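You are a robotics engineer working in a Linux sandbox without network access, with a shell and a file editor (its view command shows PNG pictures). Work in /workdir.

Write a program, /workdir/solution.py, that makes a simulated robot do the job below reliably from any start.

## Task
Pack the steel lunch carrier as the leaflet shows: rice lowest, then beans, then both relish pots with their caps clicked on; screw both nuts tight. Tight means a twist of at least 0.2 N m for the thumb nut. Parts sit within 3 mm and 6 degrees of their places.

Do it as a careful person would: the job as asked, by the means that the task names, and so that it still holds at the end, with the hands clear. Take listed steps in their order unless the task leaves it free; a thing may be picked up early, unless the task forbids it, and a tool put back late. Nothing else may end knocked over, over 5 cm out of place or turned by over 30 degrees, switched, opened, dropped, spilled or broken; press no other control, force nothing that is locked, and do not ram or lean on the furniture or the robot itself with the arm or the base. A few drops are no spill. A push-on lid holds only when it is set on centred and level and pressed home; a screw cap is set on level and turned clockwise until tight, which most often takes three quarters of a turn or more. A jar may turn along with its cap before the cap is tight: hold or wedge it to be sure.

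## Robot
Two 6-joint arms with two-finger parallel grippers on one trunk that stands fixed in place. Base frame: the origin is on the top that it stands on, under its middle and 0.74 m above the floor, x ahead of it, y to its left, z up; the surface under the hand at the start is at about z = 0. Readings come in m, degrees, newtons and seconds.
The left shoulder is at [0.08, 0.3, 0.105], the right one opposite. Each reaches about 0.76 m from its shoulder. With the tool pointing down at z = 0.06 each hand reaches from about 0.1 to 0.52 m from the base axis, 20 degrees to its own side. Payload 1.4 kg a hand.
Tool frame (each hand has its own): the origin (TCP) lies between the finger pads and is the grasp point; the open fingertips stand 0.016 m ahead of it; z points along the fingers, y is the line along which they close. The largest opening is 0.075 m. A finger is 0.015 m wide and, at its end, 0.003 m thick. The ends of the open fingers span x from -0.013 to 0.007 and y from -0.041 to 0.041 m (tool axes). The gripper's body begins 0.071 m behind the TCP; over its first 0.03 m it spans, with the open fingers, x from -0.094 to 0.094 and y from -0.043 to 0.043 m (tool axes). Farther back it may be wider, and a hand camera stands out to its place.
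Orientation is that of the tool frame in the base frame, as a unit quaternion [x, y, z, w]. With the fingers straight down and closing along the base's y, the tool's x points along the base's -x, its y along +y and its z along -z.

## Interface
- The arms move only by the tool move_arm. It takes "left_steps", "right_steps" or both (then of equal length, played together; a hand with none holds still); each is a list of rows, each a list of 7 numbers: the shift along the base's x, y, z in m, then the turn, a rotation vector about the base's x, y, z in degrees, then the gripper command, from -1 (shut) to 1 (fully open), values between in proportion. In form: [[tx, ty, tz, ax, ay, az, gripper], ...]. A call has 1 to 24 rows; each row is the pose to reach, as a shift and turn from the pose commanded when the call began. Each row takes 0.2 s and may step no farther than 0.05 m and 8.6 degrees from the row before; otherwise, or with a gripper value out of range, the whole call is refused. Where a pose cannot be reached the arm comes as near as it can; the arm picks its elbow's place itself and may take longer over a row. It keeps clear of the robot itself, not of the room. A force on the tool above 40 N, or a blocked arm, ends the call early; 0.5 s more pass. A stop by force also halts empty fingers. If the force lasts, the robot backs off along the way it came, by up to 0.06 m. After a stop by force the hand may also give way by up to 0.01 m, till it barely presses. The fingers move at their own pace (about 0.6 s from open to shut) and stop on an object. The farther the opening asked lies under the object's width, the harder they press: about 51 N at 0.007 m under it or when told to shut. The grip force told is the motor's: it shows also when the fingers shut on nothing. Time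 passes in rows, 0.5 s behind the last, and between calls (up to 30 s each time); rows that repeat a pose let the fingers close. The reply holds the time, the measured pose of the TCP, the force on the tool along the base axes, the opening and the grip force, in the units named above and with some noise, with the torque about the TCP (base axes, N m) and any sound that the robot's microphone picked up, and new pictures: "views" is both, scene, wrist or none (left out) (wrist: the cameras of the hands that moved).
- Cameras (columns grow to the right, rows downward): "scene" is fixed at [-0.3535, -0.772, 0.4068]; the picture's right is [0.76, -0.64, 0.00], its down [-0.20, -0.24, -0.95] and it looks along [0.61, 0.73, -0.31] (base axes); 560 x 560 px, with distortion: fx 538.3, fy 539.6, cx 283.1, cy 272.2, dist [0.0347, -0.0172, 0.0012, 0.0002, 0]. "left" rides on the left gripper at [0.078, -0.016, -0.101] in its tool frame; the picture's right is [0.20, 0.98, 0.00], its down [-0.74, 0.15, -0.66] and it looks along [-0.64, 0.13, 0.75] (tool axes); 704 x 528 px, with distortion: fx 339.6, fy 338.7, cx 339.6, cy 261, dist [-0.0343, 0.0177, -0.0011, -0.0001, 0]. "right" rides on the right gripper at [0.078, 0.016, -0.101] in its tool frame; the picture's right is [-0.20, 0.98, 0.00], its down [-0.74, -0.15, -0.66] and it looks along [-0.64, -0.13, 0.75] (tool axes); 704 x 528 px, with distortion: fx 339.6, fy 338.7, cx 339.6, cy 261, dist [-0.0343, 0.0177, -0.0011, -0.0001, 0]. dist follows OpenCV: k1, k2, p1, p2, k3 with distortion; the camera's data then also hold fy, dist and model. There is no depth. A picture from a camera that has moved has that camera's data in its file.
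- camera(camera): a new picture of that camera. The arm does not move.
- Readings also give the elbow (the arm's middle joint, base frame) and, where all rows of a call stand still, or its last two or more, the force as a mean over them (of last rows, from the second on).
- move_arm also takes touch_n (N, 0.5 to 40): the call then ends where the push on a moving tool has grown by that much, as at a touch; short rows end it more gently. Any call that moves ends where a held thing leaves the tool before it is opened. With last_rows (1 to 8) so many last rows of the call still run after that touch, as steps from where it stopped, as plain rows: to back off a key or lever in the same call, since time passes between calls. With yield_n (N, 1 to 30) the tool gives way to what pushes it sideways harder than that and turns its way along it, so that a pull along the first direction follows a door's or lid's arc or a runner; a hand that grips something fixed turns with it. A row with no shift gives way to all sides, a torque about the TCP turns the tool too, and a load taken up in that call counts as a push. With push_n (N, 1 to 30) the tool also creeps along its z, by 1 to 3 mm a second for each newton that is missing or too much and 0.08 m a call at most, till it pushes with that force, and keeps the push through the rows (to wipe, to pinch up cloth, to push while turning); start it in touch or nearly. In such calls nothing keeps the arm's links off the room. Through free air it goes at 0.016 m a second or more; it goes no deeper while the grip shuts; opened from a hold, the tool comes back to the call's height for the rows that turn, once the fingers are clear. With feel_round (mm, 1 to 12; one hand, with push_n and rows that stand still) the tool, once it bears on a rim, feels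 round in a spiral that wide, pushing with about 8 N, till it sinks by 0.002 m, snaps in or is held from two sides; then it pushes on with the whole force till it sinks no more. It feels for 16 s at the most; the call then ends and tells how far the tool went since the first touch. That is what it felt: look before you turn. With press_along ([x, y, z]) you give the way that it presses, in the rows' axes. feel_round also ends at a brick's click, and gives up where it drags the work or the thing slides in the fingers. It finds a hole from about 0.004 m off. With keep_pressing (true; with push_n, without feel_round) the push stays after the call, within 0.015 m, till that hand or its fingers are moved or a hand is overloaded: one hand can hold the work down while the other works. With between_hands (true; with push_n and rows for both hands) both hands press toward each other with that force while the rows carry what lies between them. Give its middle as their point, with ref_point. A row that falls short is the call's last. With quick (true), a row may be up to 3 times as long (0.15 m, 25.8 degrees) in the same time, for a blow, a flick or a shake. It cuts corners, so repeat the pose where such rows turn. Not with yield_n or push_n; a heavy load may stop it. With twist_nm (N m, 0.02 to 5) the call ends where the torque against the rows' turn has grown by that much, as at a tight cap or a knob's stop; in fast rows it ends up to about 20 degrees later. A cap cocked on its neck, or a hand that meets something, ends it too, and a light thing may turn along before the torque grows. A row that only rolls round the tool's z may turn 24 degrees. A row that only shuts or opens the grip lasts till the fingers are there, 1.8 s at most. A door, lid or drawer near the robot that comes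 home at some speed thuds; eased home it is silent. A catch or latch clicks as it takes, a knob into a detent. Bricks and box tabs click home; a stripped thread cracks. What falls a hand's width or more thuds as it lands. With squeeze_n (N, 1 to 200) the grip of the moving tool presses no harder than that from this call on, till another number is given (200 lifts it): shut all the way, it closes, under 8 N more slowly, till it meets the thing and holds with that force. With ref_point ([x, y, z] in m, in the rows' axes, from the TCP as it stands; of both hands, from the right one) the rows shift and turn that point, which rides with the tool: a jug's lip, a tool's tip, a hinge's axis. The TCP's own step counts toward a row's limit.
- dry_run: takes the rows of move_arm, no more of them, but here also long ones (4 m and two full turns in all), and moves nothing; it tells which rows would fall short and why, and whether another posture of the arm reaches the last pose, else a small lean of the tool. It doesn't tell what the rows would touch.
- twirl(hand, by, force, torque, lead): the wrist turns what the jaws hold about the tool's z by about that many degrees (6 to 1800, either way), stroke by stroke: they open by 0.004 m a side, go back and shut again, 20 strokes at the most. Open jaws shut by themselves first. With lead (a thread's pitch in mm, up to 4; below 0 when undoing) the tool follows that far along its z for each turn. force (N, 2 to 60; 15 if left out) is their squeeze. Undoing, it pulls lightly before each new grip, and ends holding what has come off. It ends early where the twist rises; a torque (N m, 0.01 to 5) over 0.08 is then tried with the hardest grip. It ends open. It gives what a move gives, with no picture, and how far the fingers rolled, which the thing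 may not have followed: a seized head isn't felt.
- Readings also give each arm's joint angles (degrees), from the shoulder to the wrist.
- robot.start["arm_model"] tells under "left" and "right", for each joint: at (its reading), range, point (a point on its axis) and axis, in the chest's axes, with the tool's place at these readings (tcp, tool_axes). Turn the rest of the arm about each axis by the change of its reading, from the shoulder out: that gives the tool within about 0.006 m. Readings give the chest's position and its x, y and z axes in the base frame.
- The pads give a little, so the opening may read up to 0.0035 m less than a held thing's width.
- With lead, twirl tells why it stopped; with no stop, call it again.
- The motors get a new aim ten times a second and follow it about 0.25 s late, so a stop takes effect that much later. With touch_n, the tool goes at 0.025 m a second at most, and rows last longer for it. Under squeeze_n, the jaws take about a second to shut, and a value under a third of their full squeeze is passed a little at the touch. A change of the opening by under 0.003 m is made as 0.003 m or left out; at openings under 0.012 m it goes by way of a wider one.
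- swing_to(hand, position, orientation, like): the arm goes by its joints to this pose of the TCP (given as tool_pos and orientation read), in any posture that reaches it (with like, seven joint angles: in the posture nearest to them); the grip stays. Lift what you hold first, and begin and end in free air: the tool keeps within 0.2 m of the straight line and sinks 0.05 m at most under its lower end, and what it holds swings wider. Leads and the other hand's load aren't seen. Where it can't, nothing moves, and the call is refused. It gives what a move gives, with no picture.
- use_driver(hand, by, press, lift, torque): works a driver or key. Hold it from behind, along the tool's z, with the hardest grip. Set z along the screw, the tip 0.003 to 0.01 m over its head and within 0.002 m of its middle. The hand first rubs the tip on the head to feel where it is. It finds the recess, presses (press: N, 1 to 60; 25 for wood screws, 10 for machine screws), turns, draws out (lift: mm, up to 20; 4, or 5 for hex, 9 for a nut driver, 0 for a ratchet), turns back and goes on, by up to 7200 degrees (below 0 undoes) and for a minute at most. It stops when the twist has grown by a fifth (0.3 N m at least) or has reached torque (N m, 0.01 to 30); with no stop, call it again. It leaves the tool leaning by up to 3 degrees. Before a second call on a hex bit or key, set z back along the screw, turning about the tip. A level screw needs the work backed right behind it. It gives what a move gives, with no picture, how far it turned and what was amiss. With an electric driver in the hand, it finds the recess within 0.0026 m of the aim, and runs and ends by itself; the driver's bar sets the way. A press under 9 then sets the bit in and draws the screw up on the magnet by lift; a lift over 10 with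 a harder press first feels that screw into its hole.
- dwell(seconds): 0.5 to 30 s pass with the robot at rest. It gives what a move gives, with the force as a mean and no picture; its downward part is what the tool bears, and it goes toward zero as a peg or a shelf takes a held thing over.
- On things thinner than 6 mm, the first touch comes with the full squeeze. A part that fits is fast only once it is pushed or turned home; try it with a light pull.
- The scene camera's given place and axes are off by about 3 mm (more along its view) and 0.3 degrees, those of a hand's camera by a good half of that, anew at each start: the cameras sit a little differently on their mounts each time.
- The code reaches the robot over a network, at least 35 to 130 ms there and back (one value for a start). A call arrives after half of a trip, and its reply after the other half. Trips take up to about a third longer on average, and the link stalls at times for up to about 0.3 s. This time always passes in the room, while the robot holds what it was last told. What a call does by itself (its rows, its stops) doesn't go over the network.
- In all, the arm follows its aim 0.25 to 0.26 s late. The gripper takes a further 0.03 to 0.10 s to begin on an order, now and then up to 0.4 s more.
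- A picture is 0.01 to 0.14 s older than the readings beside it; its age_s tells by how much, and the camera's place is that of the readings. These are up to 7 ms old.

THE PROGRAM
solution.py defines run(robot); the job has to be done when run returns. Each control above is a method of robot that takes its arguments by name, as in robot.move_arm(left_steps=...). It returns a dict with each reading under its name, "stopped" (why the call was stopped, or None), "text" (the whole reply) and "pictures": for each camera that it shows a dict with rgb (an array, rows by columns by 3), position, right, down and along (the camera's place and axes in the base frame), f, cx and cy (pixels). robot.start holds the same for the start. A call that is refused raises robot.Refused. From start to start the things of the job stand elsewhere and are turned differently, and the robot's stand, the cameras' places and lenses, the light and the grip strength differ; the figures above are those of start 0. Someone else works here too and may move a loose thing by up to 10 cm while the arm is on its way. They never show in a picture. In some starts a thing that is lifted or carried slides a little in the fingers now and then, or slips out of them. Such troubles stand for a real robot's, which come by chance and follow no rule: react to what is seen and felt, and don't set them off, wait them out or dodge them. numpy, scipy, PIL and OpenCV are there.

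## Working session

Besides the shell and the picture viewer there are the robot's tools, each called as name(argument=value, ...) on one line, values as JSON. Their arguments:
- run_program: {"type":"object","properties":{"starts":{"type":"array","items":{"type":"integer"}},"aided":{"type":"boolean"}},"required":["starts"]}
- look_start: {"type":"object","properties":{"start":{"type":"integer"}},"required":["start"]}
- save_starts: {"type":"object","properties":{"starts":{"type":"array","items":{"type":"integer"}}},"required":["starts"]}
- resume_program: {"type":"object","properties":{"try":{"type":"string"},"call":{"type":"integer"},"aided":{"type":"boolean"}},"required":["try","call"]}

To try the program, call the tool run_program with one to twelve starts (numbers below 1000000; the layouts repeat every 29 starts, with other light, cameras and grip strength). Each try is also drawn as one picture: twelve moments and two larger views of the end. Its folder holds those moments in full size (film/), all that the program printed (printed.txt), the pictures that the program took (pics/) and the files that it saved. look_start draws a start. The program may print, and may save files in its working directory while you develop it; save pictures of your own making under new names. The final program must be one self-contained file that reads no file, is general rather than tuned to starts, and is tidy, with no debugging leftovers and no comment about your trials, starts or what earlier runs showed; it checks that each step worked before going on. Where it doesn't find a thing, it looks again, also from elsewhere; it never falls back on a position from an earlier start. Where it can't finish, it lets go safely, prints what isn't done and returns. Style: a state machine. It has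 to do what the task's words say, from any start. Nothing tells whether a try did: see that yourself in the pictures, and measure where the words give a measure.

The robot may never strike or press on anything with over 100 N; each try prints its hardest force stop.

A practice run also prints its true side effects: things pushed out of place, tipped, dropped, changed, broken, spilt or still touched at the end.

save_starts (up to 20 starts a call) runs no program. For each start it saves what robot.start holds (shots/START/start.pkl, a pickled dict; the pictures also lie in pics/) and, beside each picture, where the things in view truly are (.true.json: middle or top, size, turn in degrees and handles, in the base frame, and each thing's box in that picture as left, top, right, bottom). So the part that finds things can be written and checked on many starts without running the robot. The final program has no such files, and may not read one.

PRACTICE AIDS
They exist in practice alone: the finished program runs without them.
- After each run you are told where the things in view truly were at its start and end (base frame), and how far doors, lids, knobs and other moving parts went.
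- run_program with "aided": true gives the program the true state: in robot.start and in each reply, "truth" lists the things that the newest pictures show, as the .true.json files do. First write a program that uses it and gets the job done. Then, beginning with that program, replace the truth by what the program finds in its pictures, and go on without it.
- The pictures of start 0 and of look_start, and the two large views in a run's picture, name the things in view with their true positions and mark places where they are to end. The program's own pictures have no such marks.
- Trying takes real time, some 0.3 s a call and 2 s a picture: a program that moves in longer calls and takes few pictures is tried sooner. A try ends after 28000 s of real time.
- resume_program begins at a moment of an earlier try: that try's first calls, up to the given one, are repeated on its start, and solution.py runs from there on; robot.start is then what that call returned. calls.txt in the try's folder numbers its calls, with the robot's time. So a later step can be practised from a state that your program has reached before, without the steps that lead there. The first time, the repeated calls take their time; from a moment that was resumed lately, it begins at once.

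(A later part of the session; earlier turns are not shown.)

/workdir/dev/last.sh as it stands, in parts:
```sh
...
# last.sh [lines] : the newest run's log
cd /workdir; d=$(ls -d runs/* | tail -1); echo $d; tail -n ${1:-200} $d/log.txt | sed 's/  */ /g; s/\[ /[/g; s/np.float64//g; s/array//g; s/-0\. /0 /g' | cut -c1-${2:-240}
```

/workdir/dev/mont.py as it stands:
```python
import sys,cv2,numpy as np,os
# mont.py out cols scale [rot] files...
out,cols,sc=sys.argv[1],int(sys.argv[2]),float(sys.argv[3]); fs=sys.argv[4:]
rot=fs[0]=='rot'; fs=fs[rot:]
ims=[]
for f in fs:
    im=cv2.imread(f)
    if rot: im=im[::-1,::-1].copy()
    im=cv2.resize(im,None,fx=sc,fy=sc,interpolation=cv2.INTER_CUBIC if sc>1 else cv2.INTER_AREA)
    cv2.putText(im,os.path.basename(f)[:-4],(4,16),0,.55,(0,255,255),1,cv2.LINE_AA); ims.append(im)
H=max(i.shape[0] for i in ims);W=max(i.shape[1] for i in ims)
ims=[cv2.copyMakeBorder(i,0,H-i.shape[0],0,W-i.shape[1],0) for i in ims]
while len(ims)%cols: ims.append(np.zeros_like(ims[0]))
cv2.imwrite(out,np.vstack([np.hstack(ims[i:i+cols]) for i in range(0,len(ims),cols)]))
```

```bash
cd /workdir/dev; cat src/e_survey.py src/f_world.py src/g_grips.py src/h_hands.py
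```

```text
# ---------------------------------------------------------------- spotting things and calibrating on them

def thinned(outline, count):
    return outline[::max(1, len(outline) // count)]


def spot(views, part, around, reach, most=1, turn=16):
    """Standing things of this part within reach and turn of the pose around, the best supported first."""
    if part in TINS:
        rims = search(views, RIM[::3], around, reach, 3, apart=30, most=most + 4)
        guesses = [guess for T, _ in rims for guess in search(views, join(RIM[::4], EARS), T, 2, 2, np.arange(-87, 90, 3))]
    else:
        yaws = np.arange(-turn, turn + 1, 4) if part.period else (0,)
        guesses = search(views, thinned(part.outline, 60), around, reach, 3, yaws, most=most + 2)
    found = {}
    for T, _ in guesses:
        thing = Thing(part, T)
        quality = fit(views, thing, (8, 6, 4, 3, 2, 2))
        if quality > part.least and all(norm(thing.at - other.at) > 18 or quality > found[other] for other in found):
            found = {other: q for other, q in found.items() if norm(thing.at - other.at) > 18} | {thing: quality}
    return sorted(found, key=found.get, reverse=True)[:most]


def tin_likeness(views, tin):
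    """How much a tin looks like the rice, bean and relish tin, by its filling and by its band."""
    band = ring(50.2, 13, ANY, 60, NEAR)
    filling = place(tin.pose, join(*[ring(radius, 33, ANY, radius) for radius in (10, 20, 30)])[:, :3])
    inside, outside = [np.ones((1, 3))], [np.ones((1, 3))]
    for view in views:
        points, pixels, _, seen = view.trace(band, tin.pose)
        seen &= (unit(view.eye - points) * (band[:, 6:9] @ tin.pose[:3, :3].T)).sum(-1) > 0.2
        outside.append(view.lookup(view.image, pixels[seen & view.unblocked(points)]))
        pixels = view.project(filling[~tin.hides(view.eye, filling)])
        inside.append(view.lookup(view.image, pixels[view.lookup(view.clear, pixels) > 0]))
    red = np.median(unit(np.vstack(inside)) @ (X - Y))
    blue = np.median(unit(np.vstack(outside)) @ (Z - X))
    return dict(zip(TINS, (0.0, red - 0.22, blue - 0.1)))


def first_sight(view, part, around, reach, most):
    """Things of this part in an uncalibrated arm's picture; the wrist's offset is tried out, then fitted."""
    chain, trials = view.chain, []
    for offset in (0, -3, 3, -6, 6, -9, 9):
        chain.calibration = np.eye(18)[3] * offset * DEG
        view.update()
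        found = search([view], thinned(part.outline, 50), around, reach, 3.5, apart=40, most=most)
        trials.append((sum(score for _, score in found), chain.calibration, found))
    _, chain.calibration, found = max(trials, key=lambda trial: trial[0])
    view.update()
    things = [Thing(part, T) for T, score in found if score > 0.5 * found[0][1]]
    calibrate([view], things, (12, 10, 8, 6, 4, 3, 2), 0)
    return [thing for thing in things if support([view], thing) > part.least]


def line_up(view, things):
    """Shift a new view so that the known things fall on their images."""
    shifts = np.array([(x, y, 0.0) for x in range(-21, 22, 3) for y in range(-21, 22, 3)])
    scores = sum(match([view], thinned(thing.outline, 60), thing.pose, shifts, 2.5) for thing in things)
    if np.max(scores) > 0.4:
        view.slack[:3] -= shifts[np.argmax(scores)]
        view.update()


def calibrate(views, things, reaches=(3, 2, 2), least=0.45):
    """Fit the arms' calibration and the things to all pictures in which these show where they are thought to be."""
    sightings = [(view, thing) for view in views for thing in things if support([view], thing) >= least]
    if sightings:
        adjust(sightings, reaches, list(dict.fromkeys(view.chain for view, _ in sightings)))
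    for view in views:
        view.update()


# ---------------------------------------------------------------- what is known of the room

class World:
    """Both arms, and the things they have seen."""

    VIEWPOINTS = {
        "left": [((210, 314, 130), 0, 0), ((230, 400, 110), 35, 5), ((300, 290, 120), -70, 15), ((200, 200, 130), -20, 0),
                 ((300, 330, 120), 70, -10), ((330, 400, 130), 0, 0), ((330, 200, 130), -20, 0), ((170, 380, 150), 20, 15)],
        "right": [((200, -290, 130), 0, 0), ((210, -370, 100), -10, 0), ((220, -270, 130), 50, 0), ((270, -310, 190), -10, 15),
                  ((220, -300, 130), -60, 10), ((200, -220, 150), 20, 0), ((240, -420, 180), -20, 5)]}
    FRAME_VIEWS = {"left": [((220, 60, 205), -65, 15), ((240, -10, 205), -90, 25), ((250, 130, 170), -80, 5)],
                   "right": [((220, -220, 205), 70, 15), ((170, -110, 205), 25, 15), ((190, -190, 205), 45, 15)]}
    AREAS = {"left": upright((270, 314, BOARD_TOP)), "right": upright((250, -320, BOARD_TOP), 90)}
    MIDDLE = upright((230, -80, 0), -90)
    STOCK = {"left": {LID: 3, RICE: 3}, "right": {CAP: 2, POT: 2, NUT: 2, BAR: 1, SPOON: 1, FORK: 1}}

    def __init__(self, robot):
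        self.left, self.right = Arm(robot, "left"), Arm(robot, "right")
        for arm in (self.left, self.right):
            find_mount(View(robot.start["pictures"][arm.side], arm.chain, arm.q, arm.width))
        self.forget(0)

    def forget(self, attempt):
        """Begin a survey afresh; each new attempt looks from somewhat other places."""
        self.things, self.packed, self.surveys, self.floors, self.frame = [], [], {}, {}, None
        self.shift = place(upright((0, 0, 15), 130 * attempt), 25 * X) * bool(attempt)

    def obstacles(self, *but):
        clouds = [np.c_[place(thing.pose, thing.part.beads[:, :3]), thing.part.beads[:, 3]] for thing in self.things if thing not in but]
        return np.vstack([np.zeros((0, 4))] + clouds)

    def go(self, arm, goal):
        arm.travel(goal, self.obstacles(arm.load))

    def look(self, arm):
        view = arm.look()
        view.blockers = self.things
        return view

    def look_from(self, arm, viewpoint):
        self.go(arm, arm.leaned(shifted(hand_pose(*viewpoint), self.shift)))
        return self.look(arm)

    def survey(self, arm, reach):
        """Find the things on this arm's side, and calibrate the arm on them."""
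        stock, area, views, found = self.STOCK[arm.side], self.AREAS[arm.side], [], []
        for number, viewpoint in enumerate(self.VIEWPOINTS[arm.side]):
            if number >= 3 and len(found) == sum(stock.values()):
                break
            view = self.look_from(arm, viewpoint)
            views.append(view)
            if found:
                line_up(view, found)
                calibrate(views, found, (8, 6, 4, 3, 2), 0.15)
            else:
                found = first_sight(view, next(iter(stock)), area, reach, 3)
            for part, count in stock.items():
                lacking = count - sum(thing.part is part for thing in found)
                if lacking > 0:
                    fresh = [new for new in spot([view], part, area, reach, count) if all(norm(new.at - old.at) > 20 for old in found)]
                    found += fresh[:lacking]
            self.things += [thing for thing in found if thing not in self.things]
            calibrate(views, found)
        if len(found) < sum(stock.values()):
            raise Trouble(f"not all parts were found on the {arm.side}")
        self.surveys[arm] = views, found
        self.floors[arm] = cv2.convexHull(np.array([thing.at[:2] for thing in found], np.float32))
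        return views, found

    def survey_board(self):
        views, found = self.survey(self.left, (180, 230))
        tins = [thing for thing in found if thing.part in TINS]
        likeness = [tin_likeness([view for view in views if support([view], tin) > 0.4], tin) for tin in tins]
        parts = max(itertools.permutations(TINS), key=lambda order: sum(like[part] for like, part in zip(likeness, order)))
        for tin, part in zip(tins, parts):
            tin.part, tin.outline = part, part.outline

    def survey_tray(self):
        self.survey(self.right, (150, 170))

    def survey_frame(self, arm):
        """Find the frame, and tie this arm's calibration to it."""
        views, found = self.surveys[arm]
        frame, sightings = None, 0
        for viewpoint in self.FRAME_VIEWS[arm.side]:
            view = self.look_from(arm, viewpoint)
            for seen in spot([view], FRAME, frame.pose if frame else self.MIDDLE, 9 if frame else 110, turn=4 if frame else 28):
                frame = frame or seen
                view.slack[:3] += frame.at - seen.at
                view.update()
                views.append(view)
                sightings += 1
            if sightings == 2:
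                break
        if frame is None:
            raise Trouble("the frame was not found")
        calibrate(views, found + [frame], (6, 4, 3, 2, 2), 0.3)
        if self.frame:
            frame.expected, frame.spread = self.frame.pose, leeway(0.2, 0.2, 0.1, 0.1)
            calibrate(views, found + [frame])
        else:
            self.frame = frame
            self.things.append(frame)
            self.packed.append(frame)


# ---------------------------------------------------------------- choosing a grip

def pinch(point, yaw, pitch, floor):
    """The hand that pinches a part at point, with its fingertips at the height floor."""
    return hand_pose(point, yaw, pitch) @ pose((0, 0, (point[2] - floor - 16.5) / np.cos(pitch * DEG)))


@dataclass
class Grip:
    """Where and how a part is held: the opening before, the widths while held, and its weight."""

    spots: list
    floor: float
    pitches: tuple
    opening: float
    widths: tuple
    weight: float
    squeeze: float = 200.0
    lift: float = 30.0

    def hands(self, pitches=()):
        return [pinch(point, yaw, pitch, self.floor) for pitch in pitches or self.pitches for point, yaw in self.spots]


def wall_grip(weight):
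    spots = [(place(upright((0, 0, 41), side * turn), -side * Y * RIM_RADIUS), side * turn)
             for turn in (12, -12, 24) for side in (1, -1)]
    return Grip(spots, 36, (28, 34, 40), 18, (0.6, 6), weight)


GRIPS = {RICE: wall_grip(2.5), BEANS: wall_grip(2.5), RELISH: wall_grip(1.2),
         LID: Grip([(Z * 6.5, 0)], 2.2, (12, 20, 28, 35), 30, (13, 20), 0.5),
         POT: Grip([(Z * 12, 0)], 8, (0, 5, 35, 30, 40), 45, (33, 40), 0.3, squeeze=25),
         CAP: Grip([(Z * 5.5, 0)], 2, (8, 3, 32, 26), 45, (33, 40), 0.05, squeeze=20),
         BAR: Grip([(Z * 39.4, 0)], 27, (28, 20, 35), 28, (9, 16), 0.9),
         NUT: Grip([(Z * 11, 0)], 4, (20, 16, 24, 12), 33, (21, 28), 0.1, squeeze=30),
         SPOON: Grip([(Z * 120, 0)], 110, (15, 8, 22), 18, (0.3, 12), 0.2, lift=45),
         FORK: Grip([(Z * 120, 0)], 110, (15, 22, 30, 8), 18, (0.3, 12), 0.2, lift=45)}
UPRIGHT_PITCHES = (0, -12, -22)


def ease(arm, grip, T, obstacles, heights):
    """How far a hand pose, raised to these heights, keeps from the joints' limits, the robot's body and the obstacles."""
    least = 9.0
    for height in heights:
        q = arm.solve(raised(T, height))
        least = min(least, arm.chain.margin(q))
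        if least < -6:
            return -np.inf
        gaps = [arm.clearance(raised(T, height), opening, obstacles) for opening in (grip.opening, np.mean(grip.widths))]
        least = min(least, arm.room(q) + 6, 1.5 * min(gaps))
    return least - abs(q[5]) / 4


def turns(arm, part, T, hand, obstacles, heights=(0, 30)):
    """The turns that leave a part at pose T the same, each with its ease for this hand pose, the easiest first."""
    poses = [T @ upright((0, 0, 0), turn) for turn in np.arange(0, 360, part.period or 8)]
    rated = [(ease(arm, GRIPS[part], turned @ hand, obstacles, heights), turned) for turned in poses]
    return sorted(rated, key=lambda option: -option[0])


def suited_hands(arm, part, T, obstacles, heights):
    """The hand poses that suit a part's goal nearly as well as any does, the best first."""
    rated = [(min(turns(arm, part, T, hand, obstacles, heights)[0][0], 5.5), hand) for hand in GRIPS[part].hands()]
    rated.sort(key=lambda option: -option[0])
    say('  suited', [(round(e, 1), round(180 - tilt_of(h))) for e, h in rated[:5]])  #D
    return [hand for rating, hand in rated if rating > max(rated[0][0] - 1.5, -2)]


def first_grasp(arm, things, hands, obstacles, failed):
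    """A thing, turned as it is to be taken, and the first of these hand poses with which the arm gets at it."""
    def fresh(T):
        return all(norm(between(T, old) * vec(1, 1, 1, 60, 60, 60)) > 6 for old in failed)

    options = []
    for hand, thing in itertools.product(hands, things):
        rated = turns(arm, thing.part, thing.pose, hand, obstacles(thing))
        options += [(rating, thing, T, hand) for rating, T in rated if fresh(T @ hand)][:3]
        if any(option[0] > 5.5 for option in options):
            break
    for rating, thing, T, hand in sorted(options, key=lambda option: -option[0])[:8]:
        if rating > 0 and arm.allows(T @ hand):
            say('  grasp', thing.part.name, rating, T[:3, 3], 'pitch', 180 - tilt_of(hand), 'yaw', wrap(heading((T @ hand)[:3, 1]) - 90))  #D
            thing.pose = T
            return thing, hand
    return None


def widest_arc(arm, nut, hand, obstacles):
    """The first and last yaw of the longest clockwise stroke with this hand pose, for a nut that ends at this point."""
    def free(yaw):
        return ease(arm, GRIPS[NUT], upright(nut, yaw) @ hand, obstacles, (-1, 14)) > 2.5

    run = max([list(run) for usable, run in itertools.groupby(range(220, -140, -5), free) if usable], key=len, default=[])
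    if len(run) < 8:
        raise Trouble("the hand has no room to turn the nut")
    spare = max(len(run) - 25, 0) // 2
    return run[spare], run[-1 - spare]


# ---------------------------------------------------------------- handling things by sight

class Hands(World):
    """Takes, carries and sets things, each time after a close look that trims the arm."""

    CLOSE = leeway(1.5, 1.5, 0.5, 0.3)
    NEARING = (12, 9, 6, 4, 3, 2, 2)

    def close_look(self, arm):
        view = self.look(arm)
        view.spread = self.CLOSE
        if arm.load:
            self.see_load(arm, view)
        return view

    @staticmethod
    def trim(arm, view):
        arm.trim = view.tool @ inverse(arm.chain.tool_pose(view.q))
        if arm.load:
            arm.load.pose = view.tool @ arm.hold

    def see_load(self, arm, view):
        """Fit how the load sits in the fingers; that it has slid is believed only where it fits clearly better so."""
        load, held, fits = arm.load, view.tool @ arm.hold, []
        load.outline = join(load.part.outline, *load.part.foot)
        for spread, bonus in ((leeway(0.7, 0.7, 0.7, 1.5), 0.06), (leeway(5, 5, 6, 4), 0)):
            load.expect(held, spread)
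            fits.append((fit_alone(view, load, self.NEARING) + bonus, load.pose))
        if max(quality for quality, _ in fits) < load.part.least:
            for drop, tip in itertools.product((0, 5, 10), (-8, 0, 8)):
                load.expect(turned_about(view.tool[:3, 3], view.tool[:3, 1] * tip * DEG) @ raised(held, -drop), leeway(4, 4, 5, 4))
                fits.append((fit_alone(view, load, self.NEARING[1:]) - 0.05, load.pose))
        _, load.pose = max(fits[:1] + [option for option in fits if option[0] > load.part.least], key=lambda option: option[0])
        arm.hold = inverse(view.tool) @ load.pose
        say('   load', [round(float(q), 2) for q, _ in fits[:2]], len(fits), between(held, load.pose) * D6, arm.width)  #D

    def see_loose(self, arm, thing):
        """Look at a standing thing from close by."""
        view = self.close_look(arm)
        thing.outline = thing.part.outline
        thing.expect(thing.pose, leeway(3, 0.1, 0.05, 2) if tilt_of(thing.pose) < 0.5 else leeway(3, 2, 2, 2))
        quality = fit([view], thing, self.NEARING)
        say('   loose', quality, between(thing.expected, thing.pose) * D6, view.slack * D6); drawn(view, [thing], f'p{arm.robot.n}')  #D
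        if quality < 0.85 * thing.part.least or norm(view.slack[:3]) > 6:
            thing.pose = thing.expected
            raise Lost(f"the {thing.part.name} is not where it was")
        self.trim(arm, view)

    def carrier(self, spread):
        """The frame with all that is packed in it, as one thing."""
        top = max(thing.at[2] for thing in self.packed if thing.part in (FRAME, *TINS))
        shown = [thing for thing in self.packed if thing.part is not LID or thing.at[2] > top]
        outline = join(*[moved(thing.outline, inverse(self.frame.pose) @ thing.pose) for thing in shown])
        return Thing(Part("carrier", outline), self.frame.pose, spread)

    def move_carrier(self, T):
        shift = T @ inverse(self.frame.pose)
        for thing in self.packed:
            thing.pose = tidy_pose(place(shift, thing.at), (shift @ thing.pose)[:3, :3])

    def see_carrier(self, arm, base):
        """Look at the carrier, then at the one thing in it that is to bear the load."""
        first, fits = self.close_look(arm), []
        for spread, needed in ((leeway(0.7, 0.05, 0.03, 0.2), 0), (leeway(4, 0.05, 0.03, 4), 0.12)):
            view, carrier = copy.copy(first), self.carrier(spread)
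            adjust([(view, carrier)], self.NEARING)
            hits, count = tally([view], carrier)
            fits.append(((hits + 5) / (count + 20) - needed, view, carrier))
            say('   carrier', fits[-1][0], count, between(self.frame.pose, carrier.pose)[[0, 1, 5]] * D6[[0, 1, 5]], view.slack * D6, chance(view, carrier))  #D
        quality, view, carrier = max(fits, key=lambda option: option[0])
        drawn(view, [carrier] + [arm.load] * bool(arm.load), f'p{arm.robot.n}')  #D
        if quality < 0.25 or norm(view.slack[:3]) > 7:
            raise CarrierLost("the carrier is not where it was")
        self.move_carrier(carrier.pose)
        base.expect(base.pose, leeway(0.5, 0.1, 0.03, 0.3))
        fit_alone(view, base, (4, 3, 2, 2))
        say('   base', between(base.expected, base.pose) * D6)  #D
        self.trim(arm, view)
        return view

    def find_carrier(self, arm):
        """Look for the carrier from the arm's own side, keeping a load upright."""
        pitch = 180 - tilt_of(arm.hold) if arm.load else 25
        side = np.sign(arm.chain.foot[1])
        for x, y in ((240, 190), (300, 160), (200, 230)):
            spot = vec(self.frame.at[0] * 0.3 + x * 0.7, self.frame.at[1] + side * y, 170)
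            try:
                view = self.look_from(arm, (spot, heading(self.frame.at - spot), pitch))
            except Lost:
                raise
            except Trouble:
                continue
            carrier = self.carrier(STANDING)
            shown = carrier.outline[view.unblocked(view.trace(carrier.outline, carrier.pose)[0])]
            view.blockers = [arm.load] if arm.load else []
            found = [Thing(Part("carrier", shown), T) for T, _ in
                     search([view], thinned(shown, 120), carrier.pose, 111, 3, np.arange(-20, 21, 4), most=3)]
            quality, carrier = max([(fit_alone(view, seen, self.NEARING), seen) for seen in found], key=lambda option: option[0], default=(0, None))
            say('  find carrier', quality, carrier and between(self.frame.pose, carrier.pose) * D6); drawn(view, [carrier] * bool(carrier), f'p{arm.robot.n}')  #D
            if quality > 0.4 and tally([view], carrier)[0] > 60:
                return self.move_carrier(carrier.pose)
        raise CarrierLost("the carrier was not found")

    def take(self, arm, thing, hand):
        """Look at a thing from just above, and shut the fingers on it."""
        grip = GRIPS[thing.part]
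        goal = thing.pose @ hand
        arm.move(raised(goal, 12), goal, step=12)
        arm.settle(goal, 0.9)
        if norm(arm.miss(goal)) > 3:
            raise Trouble(f"the fingers do not get round the {thing.part.name}")
        arm.load, arm.widths, arm.hold = thing, grip.widths, inverse(hand)
        arm.grip(0, squeeze_n=grip.squeeze)
        say('  shut', arm.width, arm.reply[arm.side + '_finger_force'], between(goal, arm.pose) * D6)  #D
        arm.hold = pose(place(inverse(arm.pose), goal[:3, 3]) * vec(1, 0, 1)) @ inverse(hand)

    def lift(self, arm, height):
        arm.force, arm.force_point = Z * GRIPS[arm.load.part].weight, place(arm.hold, Z * 15)
        arm.move(raised(arm.pose, height), step=10)
        self.close_look(arm)

    @staticmethod
    def let_go(arm):
        """Ease off, open, and rise clear of what was held."""
        thing = arm.load
        arm.relax()
        thing.pose, thing.outline = arm.pose @ arm.hold, thing.part.outline
        arm.grip(GRIPS[thing.part].opening)
        arm.load = None
        arm.move(arm.leaned(raised(arm.pose, 25), 1), step=10)

    def stand(self, arm, spot, hand):
        """Stand the load, taken with this hand pose, at a free spot; one that hangs lower or askew is let down less far."""
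        thing = arm.load
        goal = spot @ hand
        goal = raised(goal, spot[2, 3] + thing.part.beads[:, 2].min() - place(goal @ arm.hold, thing.part.beads[:, :3])[:, 2].min())
        self.go(arm, raised(goal, GRIPS[thing.part].lift))
        arm.move(raised(goal, 4), step=12)
        arm.move(raised(goal, -3), step=3, touching=True)
        self.let_go(arm)
        thing.pose = upright((*thing.at[:2], spot[2, 3]), yaw_of(thing.pose))

    def free_spot(self, arm, thing, hands):
        """A free spot among the surveyed things where the arm gets at a thing with all these hand poses, turned for the first."""
        area, hull, obstacles = self.AREAS[arm.side], self.floors[arm], self.obstacles(thing)
        spots = [shifted(area, (x, y, 0)) for x in range(-150, 151, 10) for y in range(-150, 151, 10)]
        spots = [T for T in spots if cv2.pointPolygonTest(hull, tuple(T[:2, 3]), False) > 0]
        planes = thing.part.planes[:-2]
        gaps = [(place(inverse(T), obstacles[:, :3]) @ planes[:, :3].T + planes[:, 3]).max(1).min() for T in spots]
        roomy = [T for T, gap in zip(spots, gaps) if gap > min(14, max(gaps) - 1) and gap > 5]
        options = []
        for T in sorted(roomy, key=lambda T: abs(norm(T[:3, 3] - arm.chain.foot) - 220))[:30]:
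            rated = [turns(arm, thing.part, T, hand, obstacles)[0] for hand in hands]
            options.append((min(rating for rating, _ in rated), rated[0][1]))
            if options[-1][0] > 7:
                break
        rating, spot = max(options, key=lambda option: option[0], default=(0, None))
        say('  spot', len(roomy), len(options), rating, spot is not None and spot[:3, 3])  #D
        if rating <= 0:
            raise Trouble(f"there is no free spot for the {thing.part.name}")
        return spot

    def find(self, arm, thing):
        """Look for a thing that was moved or dropped: from here, from above its last place, then from all round."""
        others = [other for other in self.things if other is not thing]
        above = [((*thing.at[:2] + shift, 170), heading(thing.at - arm.chain.foot), 0) for shift in (vec(20, 0), vec(0, 60), vec(0, -60))]
        for number, viewpoint in enumerate([None] + above + self.VIEWPOINTS[arm.side]):
            try:
                view = self.look_from(arm, viewpoint) if viewpoint else self.look(arm)
            except Trouble:
                continue
            view.blockers = others
            for level in (BOARD_TOP, 0)[:1 + bool(number)]:
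                around = upright((*thing.at[:2], level), yaw_of(thing.pose))
                for seen in spot([view], thing.part, around, 120 if number < 4 else 200, 4, 32 if number < 2 else 88):
                    if all(norm(seen.at - other.at) > 20 + 40 * (thing.part in TINS) for other in others):
                        say('  found', thing.part.name, number, level, seen.at, yaw_of(seen.pose), support([view], seen)); drawn(view, [seen], f'p{arm.robot.n}')  #D
                        thing.expect(upright(seen.at, yaw_of(seen.pose)), STANDING)
                        return
        raise Trouble(f"the {thing.part.name} was not found")
```

```bash
cd /workdir/dev; cat rec.py x10.py off.py; cd ..; grep -n "===== spoon" runs/033_start3/log.txt; awk '/===== spoon/{f=1} f' runs/033_start3/log.txt | grep -v "^ *# " | sed 's/  */ /g; s/\[ /[/g; s/np.float64//g; s/array//g; s/-0\. /0 /g' | cut -c1-220 | head -90
```

```text
# ---- dev recorder
import pickle, time, os, sys
np.set_printoptions(precision=2,suppress=True,linewidth=220)
D6=vec(1,1,1,1/DEG,1/DEG,1/DEG)
FH=open('log.txt','w')
def say(*a): print(*[round(float(x),2) if isinstance(x,(float,np.floating)) else x for x in a],file=FH,flush=True)
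def strip(d):
    d=dict(d); d['pictures']={k:{a:b for a,b in p.items() if a!='rgb'} for k,p in d.get('pictures',{}).items()}; return d
class Rec:
    def __init__(s,robot):
        s.r=robot; s.start=robot.start; s.Refused=robot.Refused; s.n=0; s.f=open('rec.pkl','wb'); pickle.dump(('start',{},strip(robot.start)),s.f); s.t0=time.time(); s.truth={}; s.last=robot.start; s.note(robot.start)
    def note(s,d):
        if d.get('truth'): s.truth=d['truth']
    def __getattr__(s,name):
        if name.startswith('__'): raise AttributeError(name)
        def call(**kw):
            s.n+=1
            d=getattr(s.r,name)(**kw); pickle.dump((name,kw,strip(d)),s.f); s.f.flush(); s.note(d); s.last=d
            extra={k:v for k,v in d.items() if k not in ('text','pictures','truth','time_s','stopped','taken') and 'joints allow' not in k and not k.startswith(('left_','right_','chest'))}
            if extra or d.get('stopped'): say('  #',s.n,name,d.get('stopped') or extra)
            return d
        return call
def cal(a): return a.side,a.chain.calibration[:6]/DEG,a.chain.calibration[6:9]
import copyreg, io
class _P(pickle.Pickler):
    def persistent_id(s,o):
        if isinstance(o,Rec): return 'robot'
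        if isinstance(o,Part): return 'part:'+o.name
        if isinstance(o,np.ndarray) and o.ndim>=2 and o.shape[0]==528: return 'none'
        if isinstance(o,type) and o.__name__ in globals() and globals()[o.__name__] is o and o.__module__==Rec.__module__: return 'cls:'+o.__name__
def dump(obj,r,name):
    with open(f'state_{name}.pkl','wb') as f: _P(f).dump((obj,r.n))
    say('== state',name,'at call',r.n)
def load(r,run,name):
    import glob
    class U(pickle.Unpickler):
        def persistent_load(s,k):
            if k=='robot': return r
            if k=='none': return None
            if k.startswith('cls:'): return globals()[k[4:]]
            return next((p for p in globals().values() if isinstance(p,Part) and p.name==k[5:]),None)
    obj,r.n=U(open(glob.glob(f'/workdir/runs/{run}*/state_{name}.pkl')[0],'rb')).load(); return obj
def drawn(v,things,name,sc=1.5):
    im=cv2.resize((255*np.clip(v.image[:,:,::-1]*.8,0,1)**.75).astype(np.uint8),None,fx=sc,fy=sc,interpolation=cv2.INTER_CUBIC)
    for t in things:
        P,off,n,w=v.measure(t.outline,t.pose,3)
        for u,o,ww in zip(v.project(P),off,w): cv2.circle(im,tuple(((u+.5)*sc*16-8).astype(int)),16,(0,255,0) if ww>.5 and abs(o)<.7 else (0,255,255) if ww>.3 and abs(o)<1.5 else (255,0,255),-1,cv2.LINE_AA,4)
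    cv2.imwrite(name+'.jpg',im[::-1,::-1].copy(),[1,92])
def force(a): return vec(*a.reply[a.side+'_contact_force'])
def tru(r,name): return [(t['centre'],t['yaw'],t['tilt'],t['foot_top_z']) for t in r.truth if name in t['name']]
def checkpoint(W): dump(W,W.arm.robot,'s%d'%sum(s.done for s in W.steps))
def chance(view,thing):
    def sup(T):
        _,o,_,w=view.measure(thing.outline,T,3); return (w*(abs(o)<1)).sum()/max(len(o),1),len(o)
    a,n=sup(thing.pose); return 'n=%d on=%.2f off=%.2f'%(n,a,np.mean([sup(shifted(thing.pose,d))[0] for d in ((6,0,0),(-6,0,0),(0,6,0),(0,-6,0))]))
KEYS={'lid':'lid','relish pot':'relish pot','cap':'cap','thumb nut':'nut','carrying bar':'bar','spoon':'spoon','fork':'fork'}
def truth(W,thing):
    tr=W.arm.robot.truth; fr=[t for t in tr if 'frame' in t['name']]
    if fr: W.__dict__['_fr']=upright(vec(*fr[0]['centre'][:2],0)*1000,fr[0]['yaw'])@pose((0,-14.1,0))
    if '_fr' not in W.__dict__: return ''
    rel=place(inverse(W.frame.pose),thing.at); k=KEYS.get(thing.part.name,thing.part.name)
    c=[(place(inverse(W._fr),vec(*t['centre'][:2],t['foot_top_z'][0])*1000),t) for t in tr if t['name'].endswith(k) or k in t['name'] and k!='relish pot']
    if not c: return ''
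    p,t=min(c,key=lambda x:norm(x[0]-rel)); return 'TRUE',p.round(1),round(wrap(t['yaw']-yaw_of(W._fr),thing.part.period or 360)),t['tilt']
def revive(r,run,name):
    W=load(r,run,name); W.robot=r; W.__dict__.setdefault('shift',np.zeros(3))
    for a in (W.left,W.right): a.__dict__.setdefault('heard',''); a.__dict__.setdefault('widths',(0,0))
    for t in W.things: t.outline=t.part.outline
    F=W.frame.pose; G=tidy_pose(F[:3,3],F[:3,:3])
    for t in W.packed: T=G@np.linalg.inv(F)@t.pose; t.pose=tidy_pose(T[:3,3],T[:3,:3])
    new=leaflet(); old={b.name:b for b in W.steps}
    for a in new:
        if a.name in old: a.thing,a.done=old[a.name].thing,old[a.name].done
    W.steps=new; return W
def run(robot):
    r=Rec(robot); W=revive(r,'029','s11')
    W.run(W.next_step)
exec(open('/workdir/dev/v2.py').read())
for _f in sorted(glob.glob('/workdir/dev/src/[d-z]*.py')): exec(compile(open(_f).read(),_f,'exec'))
class Fake:
    start=pickle.load(open('/workdir/shots/0/start.pkl','rb'))
L,R=Arm(Fake,'left'),Arm(Fake,'right')
def rebuild(run):
    """views of a run with chains re-calibrated from the pickled state"""
    R_=loadrec(run); st=withrgb(R_[0][2]); C={k:mkchain(st,k) for k in NOM}; return R_,C,recviews(R_,C)
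def state(run,name):
    class U(pickle.Unpickler):
        def persistent_load(s,k):
            if k.startswith('cls:'): return globals()[k[4:]]
            return next((p for p in globals().values() if isinstance(p,Part) and p.name==k[5:]),None) if k.startswith('part') else None
    return U(open(glob.glob(f'/workdir/runs/{run}*/state_{name}.pkl')[0],'rb')).load()[0]
366:===== spoon
===== spoon
> start_over 797
> choose 797
 suited [(5.5, 8), ((4.5), 15), ((1.9), 22)]
 grasp spoon 7.49 [310.14 -361.55 7.99] pitch 8.0 yaw -93.57
> pick 797
 loose 0.6 [-0.79 0.31 0. 0 -0.01 2.17] [0.2 -0.08 -0.37 0.16 0.67 -0.04]
 shut 4.0 51.0 [-0.75 -0.27 -1.42 0.14 0.22 0.44]
 load [0.82, 0.82] 2 [1.14 6.92 -3.21 6.38 -2.07 0.12] 4.0
> carry 806
 carry -1.19
 load [0.58, 0.7] 2 [3.83 5.39 3.1 4.9 -3.46 3.08] 4.0
 carrier 0.56 267 [-0.09 0.07 -0.03] [0.41 -0.34 0.41 0.11 0.09 0.04] n=267 on=0.58 off=0.09
 carrier 0.43 259 [-0.46 0.84 -0.18] [0.06 -0.12 0.47 0.18 0.11 0 ] n=259 on=0.57 off=0.09
 base [0 0.03 0. 0 0. -0.01]
> line_up 810
 set [-0.1 0.08 0.01]
> lower 812
 down 27.4 [-0.33 0.16 -0.52] [1. 1.2 0.6]
 down 7.4 [-0.39 0.14 -0.31] [0.8 1.7 0.2]
 down 8 [0.01 -0.22 -0.77] [0.4 -0.2 0. ]
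 down 0 [-0.13 0.25 -0.11] [0.8 2.5 2.6]
> release 816
> inspect 819
 carrier 0.53 250 [-0.17 0.27 -0.04] [0.8 -1.22 0.33 0.2 0.2 0.06] n=250 on=0.55 off=0.10
 carrier 0.41 238 [-0.98 1.27 -0.2 ] [0.14 -0.18 0.2 0.19 0.25 0 ] n=238 on=0.55 off=0.09
 base [0.03 0.02 0 0 0. 0.01]
 PLACED spoon [0.55, 0.51, 0.74] [-0.18 1.53 3.73 2.29 0.35 -2.91] ('TRUE', ([-29.8, 72.3, 6. ]), -4, 0)
TROUBLE the spoon does not sit in its place 821
> start_over 821
> choose 821
 suited [(5.5, 8), ((4.5), 15), ((2.0), 22)]
 grasp spoon 8.96 [248.56 -58.92 9.72] pitch 8.0 yaw 65.53
> pick 821
 loose 0.68 [0.38 0.26 0. -0.4 -0.12 -0.44] [-0.09 -0.07 0 -0.01 0.05 0.01]
 shut 4.0 50.7 [-0.31 0.27 -0.55 -0.03 0.25 -0.26]
 load [0.65, 0.47] 2 [0.85 -0.86 -0.1 0.42 0.19 0.49] 4.0
> carry 830
 carry 3.87
 load [0.66, 0.66] 2 [0.39 -0.2 0.06 -0.29 -0.22 0.19] 4.0
 carrier 0.48 258 [-0.15 0.14 -0.05] [0.68 -0.65 0.42 0.16 0.24 0.1 ] n=258 on=0.50 off=0.12
 carrier 0.36 257 [-0.72 0.64 -0.25] [0.1 -0.09 0.52 0.11 0.27 0 ] n=257 on=0.50 off=0.11
 base [0. 0.04 0. 0. 0 -0.03]
> line_up 833
 set [0.16 0.29 0.06]
> lower 835
 down 27.4 [0.21 1.02 -0.9 ] [2.1 1.7 1.5]
 down 7.4 [0.03 1.17 -0.57] [3. 3. 1.4]
 down 8 [-0.1 1.22 -1.08] [0.8 0.8 1.1]
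 push [0.12 0.94 4.1 ] [2.7 2. 4.4]
 push [-0.64 1.27 3.99] [0.1 0.1 2.5]
 down 0 [-1.43 2.03 3.38] [0. -2.7 5.3]
> release 841
> inspect 844
 carrier 0.51 259 [-0.06 0.06 -0.04] [0.28 -0.3 0.11 0.11 0.13 0.08] n=259 on=0.53 off=0.11
 carrier 0.39 258 [-0.26 0.35 -0.2 ] [0.04 -0.05 0.17 0.09 0.15 0. ] n=258 on=0.53 off=0.11
 base [0.01 0.04 0. 0. 0 -0.03]
 PLACED spoon [0.48, 0.44, 0.54] [-0.15 0.6 4.7 3.02 -1.09 1.26] ('TRUE', ([-29.5, 71.3, 6. ]), -1, 0)
TROUBLE the spoon does not sit in its place 846
> start_over 846
> choose 846
 suited [(5.5, 8), ((4.5), 15), ((2.1), 22)]
 grasp spoon 6.85 [248.41 -59.79 10.69] pitch 8.0 yaw 69.53
> pick 846
 loose 0.53 [0.15 0.09 -0.33 0.09 0.11 0.52] [-0.04 -0.02 0.19 0.02 -0.01 -0.01]
 shut 4.0 50.0 [-0.16 0.91 -0.32 0.07 0.21 -0.04]
 load [0.6, 0.71] 2 [3.98 0.34 -1.21 -0.19 -1.49 -7.84] 4.0
> carry 855
 carry 5.69
 load [0.94, 0.87] 2 [-0.09 -0.03 -0.1 0.19 0.02 -0.55] 4.0
 carrier 0.53 288 [-0.1 0.03 -0.01] [0.44 -0.12 0.17 -0.01 0.15 0.01] n=288 on=0.55 off=0.13
 carrier 0.41 287 [-0.49 -0.34 -0.14] [0.07 0.05 0.14 -0.12 0.13 0 ] n=287 on=0.55 off=0.12
 base [0.02 0.03 0. 0 0 0.01]
> line_up 858
 set [-0.44 -0.01 -0.12]
> lower 862
 down 27.4 [-0.57 -0.05 14.16] [0.9 1.2 10.8]
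TROUBLE the spoon does not go in 863
> back_off 863
> carry 864
 carry 5.46
 load [0.91, 0.92] 2 [1.11 2.99 -1.21 1.77 -0.59 -0.68] 4.0
 carrier 0.52 292 [0 0.01 -0.01] [0.01 -0.03 0.42 0.11 0.18 0.01] n=292 on=0.54 off=0.12
 carrier 0.39 293 [-0.06 0.34 0.01] [0.01 -0.05 0.53 0.16 0.21 0. ] n=293 on=0.53 off=0.12
 base [0.04 0.05 0. 0. 0. 0.03]
> line_up 867
 set [-0.17 -0.15 0.56]
> lower 868
 down 27.4 [-0.78 -1.18 13.71] [1.5 1.6 8.5]
TROUBLE the spoon does not go in 869
```

```bash
cd /workdir; ls runs/033_start3/*.jpg | tr '\n' ' ' | sed 's/runs\/033_start3\///g'; python3 dev/mont.py /tmp/m.png 2 0.75 runs/033_start3/{p800,p809,p821,q821}.jpg 2>&1 | tail -1
```

```text
p363.jpg p373.jpg p471.jpg p476.jpg p485.jpg p581.jpg p584.jpg p628.jpg p631.jpg p680.jpg p683.jpg p700.jpg p703.jpg p781.jpg p784.jpg p797.jpg p801.jpg p810.jpg p821.jpg p824.jpg p833.jpg p846.jpg p849.jpg p858.jpg p867.jpg p873.jpg p876.jpg p883.jpg p890.jpg p897.jpg p915.jpg p947.jpg p950.jpg p970.jpg p973.jpg q471.jpg q581.jpg q628.jpg q680.jpg q700.jpg q781.jpg q797.jpg q821.jpg q846.jpg 
```

```bash
cd /workdir; python3 dev/mont.py /tmp/m.png 2 0.8 runs/033_start3/{p801,p810,q821,p858}.jpg 2>&1 | tail -1
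```

```text
(no output)
```

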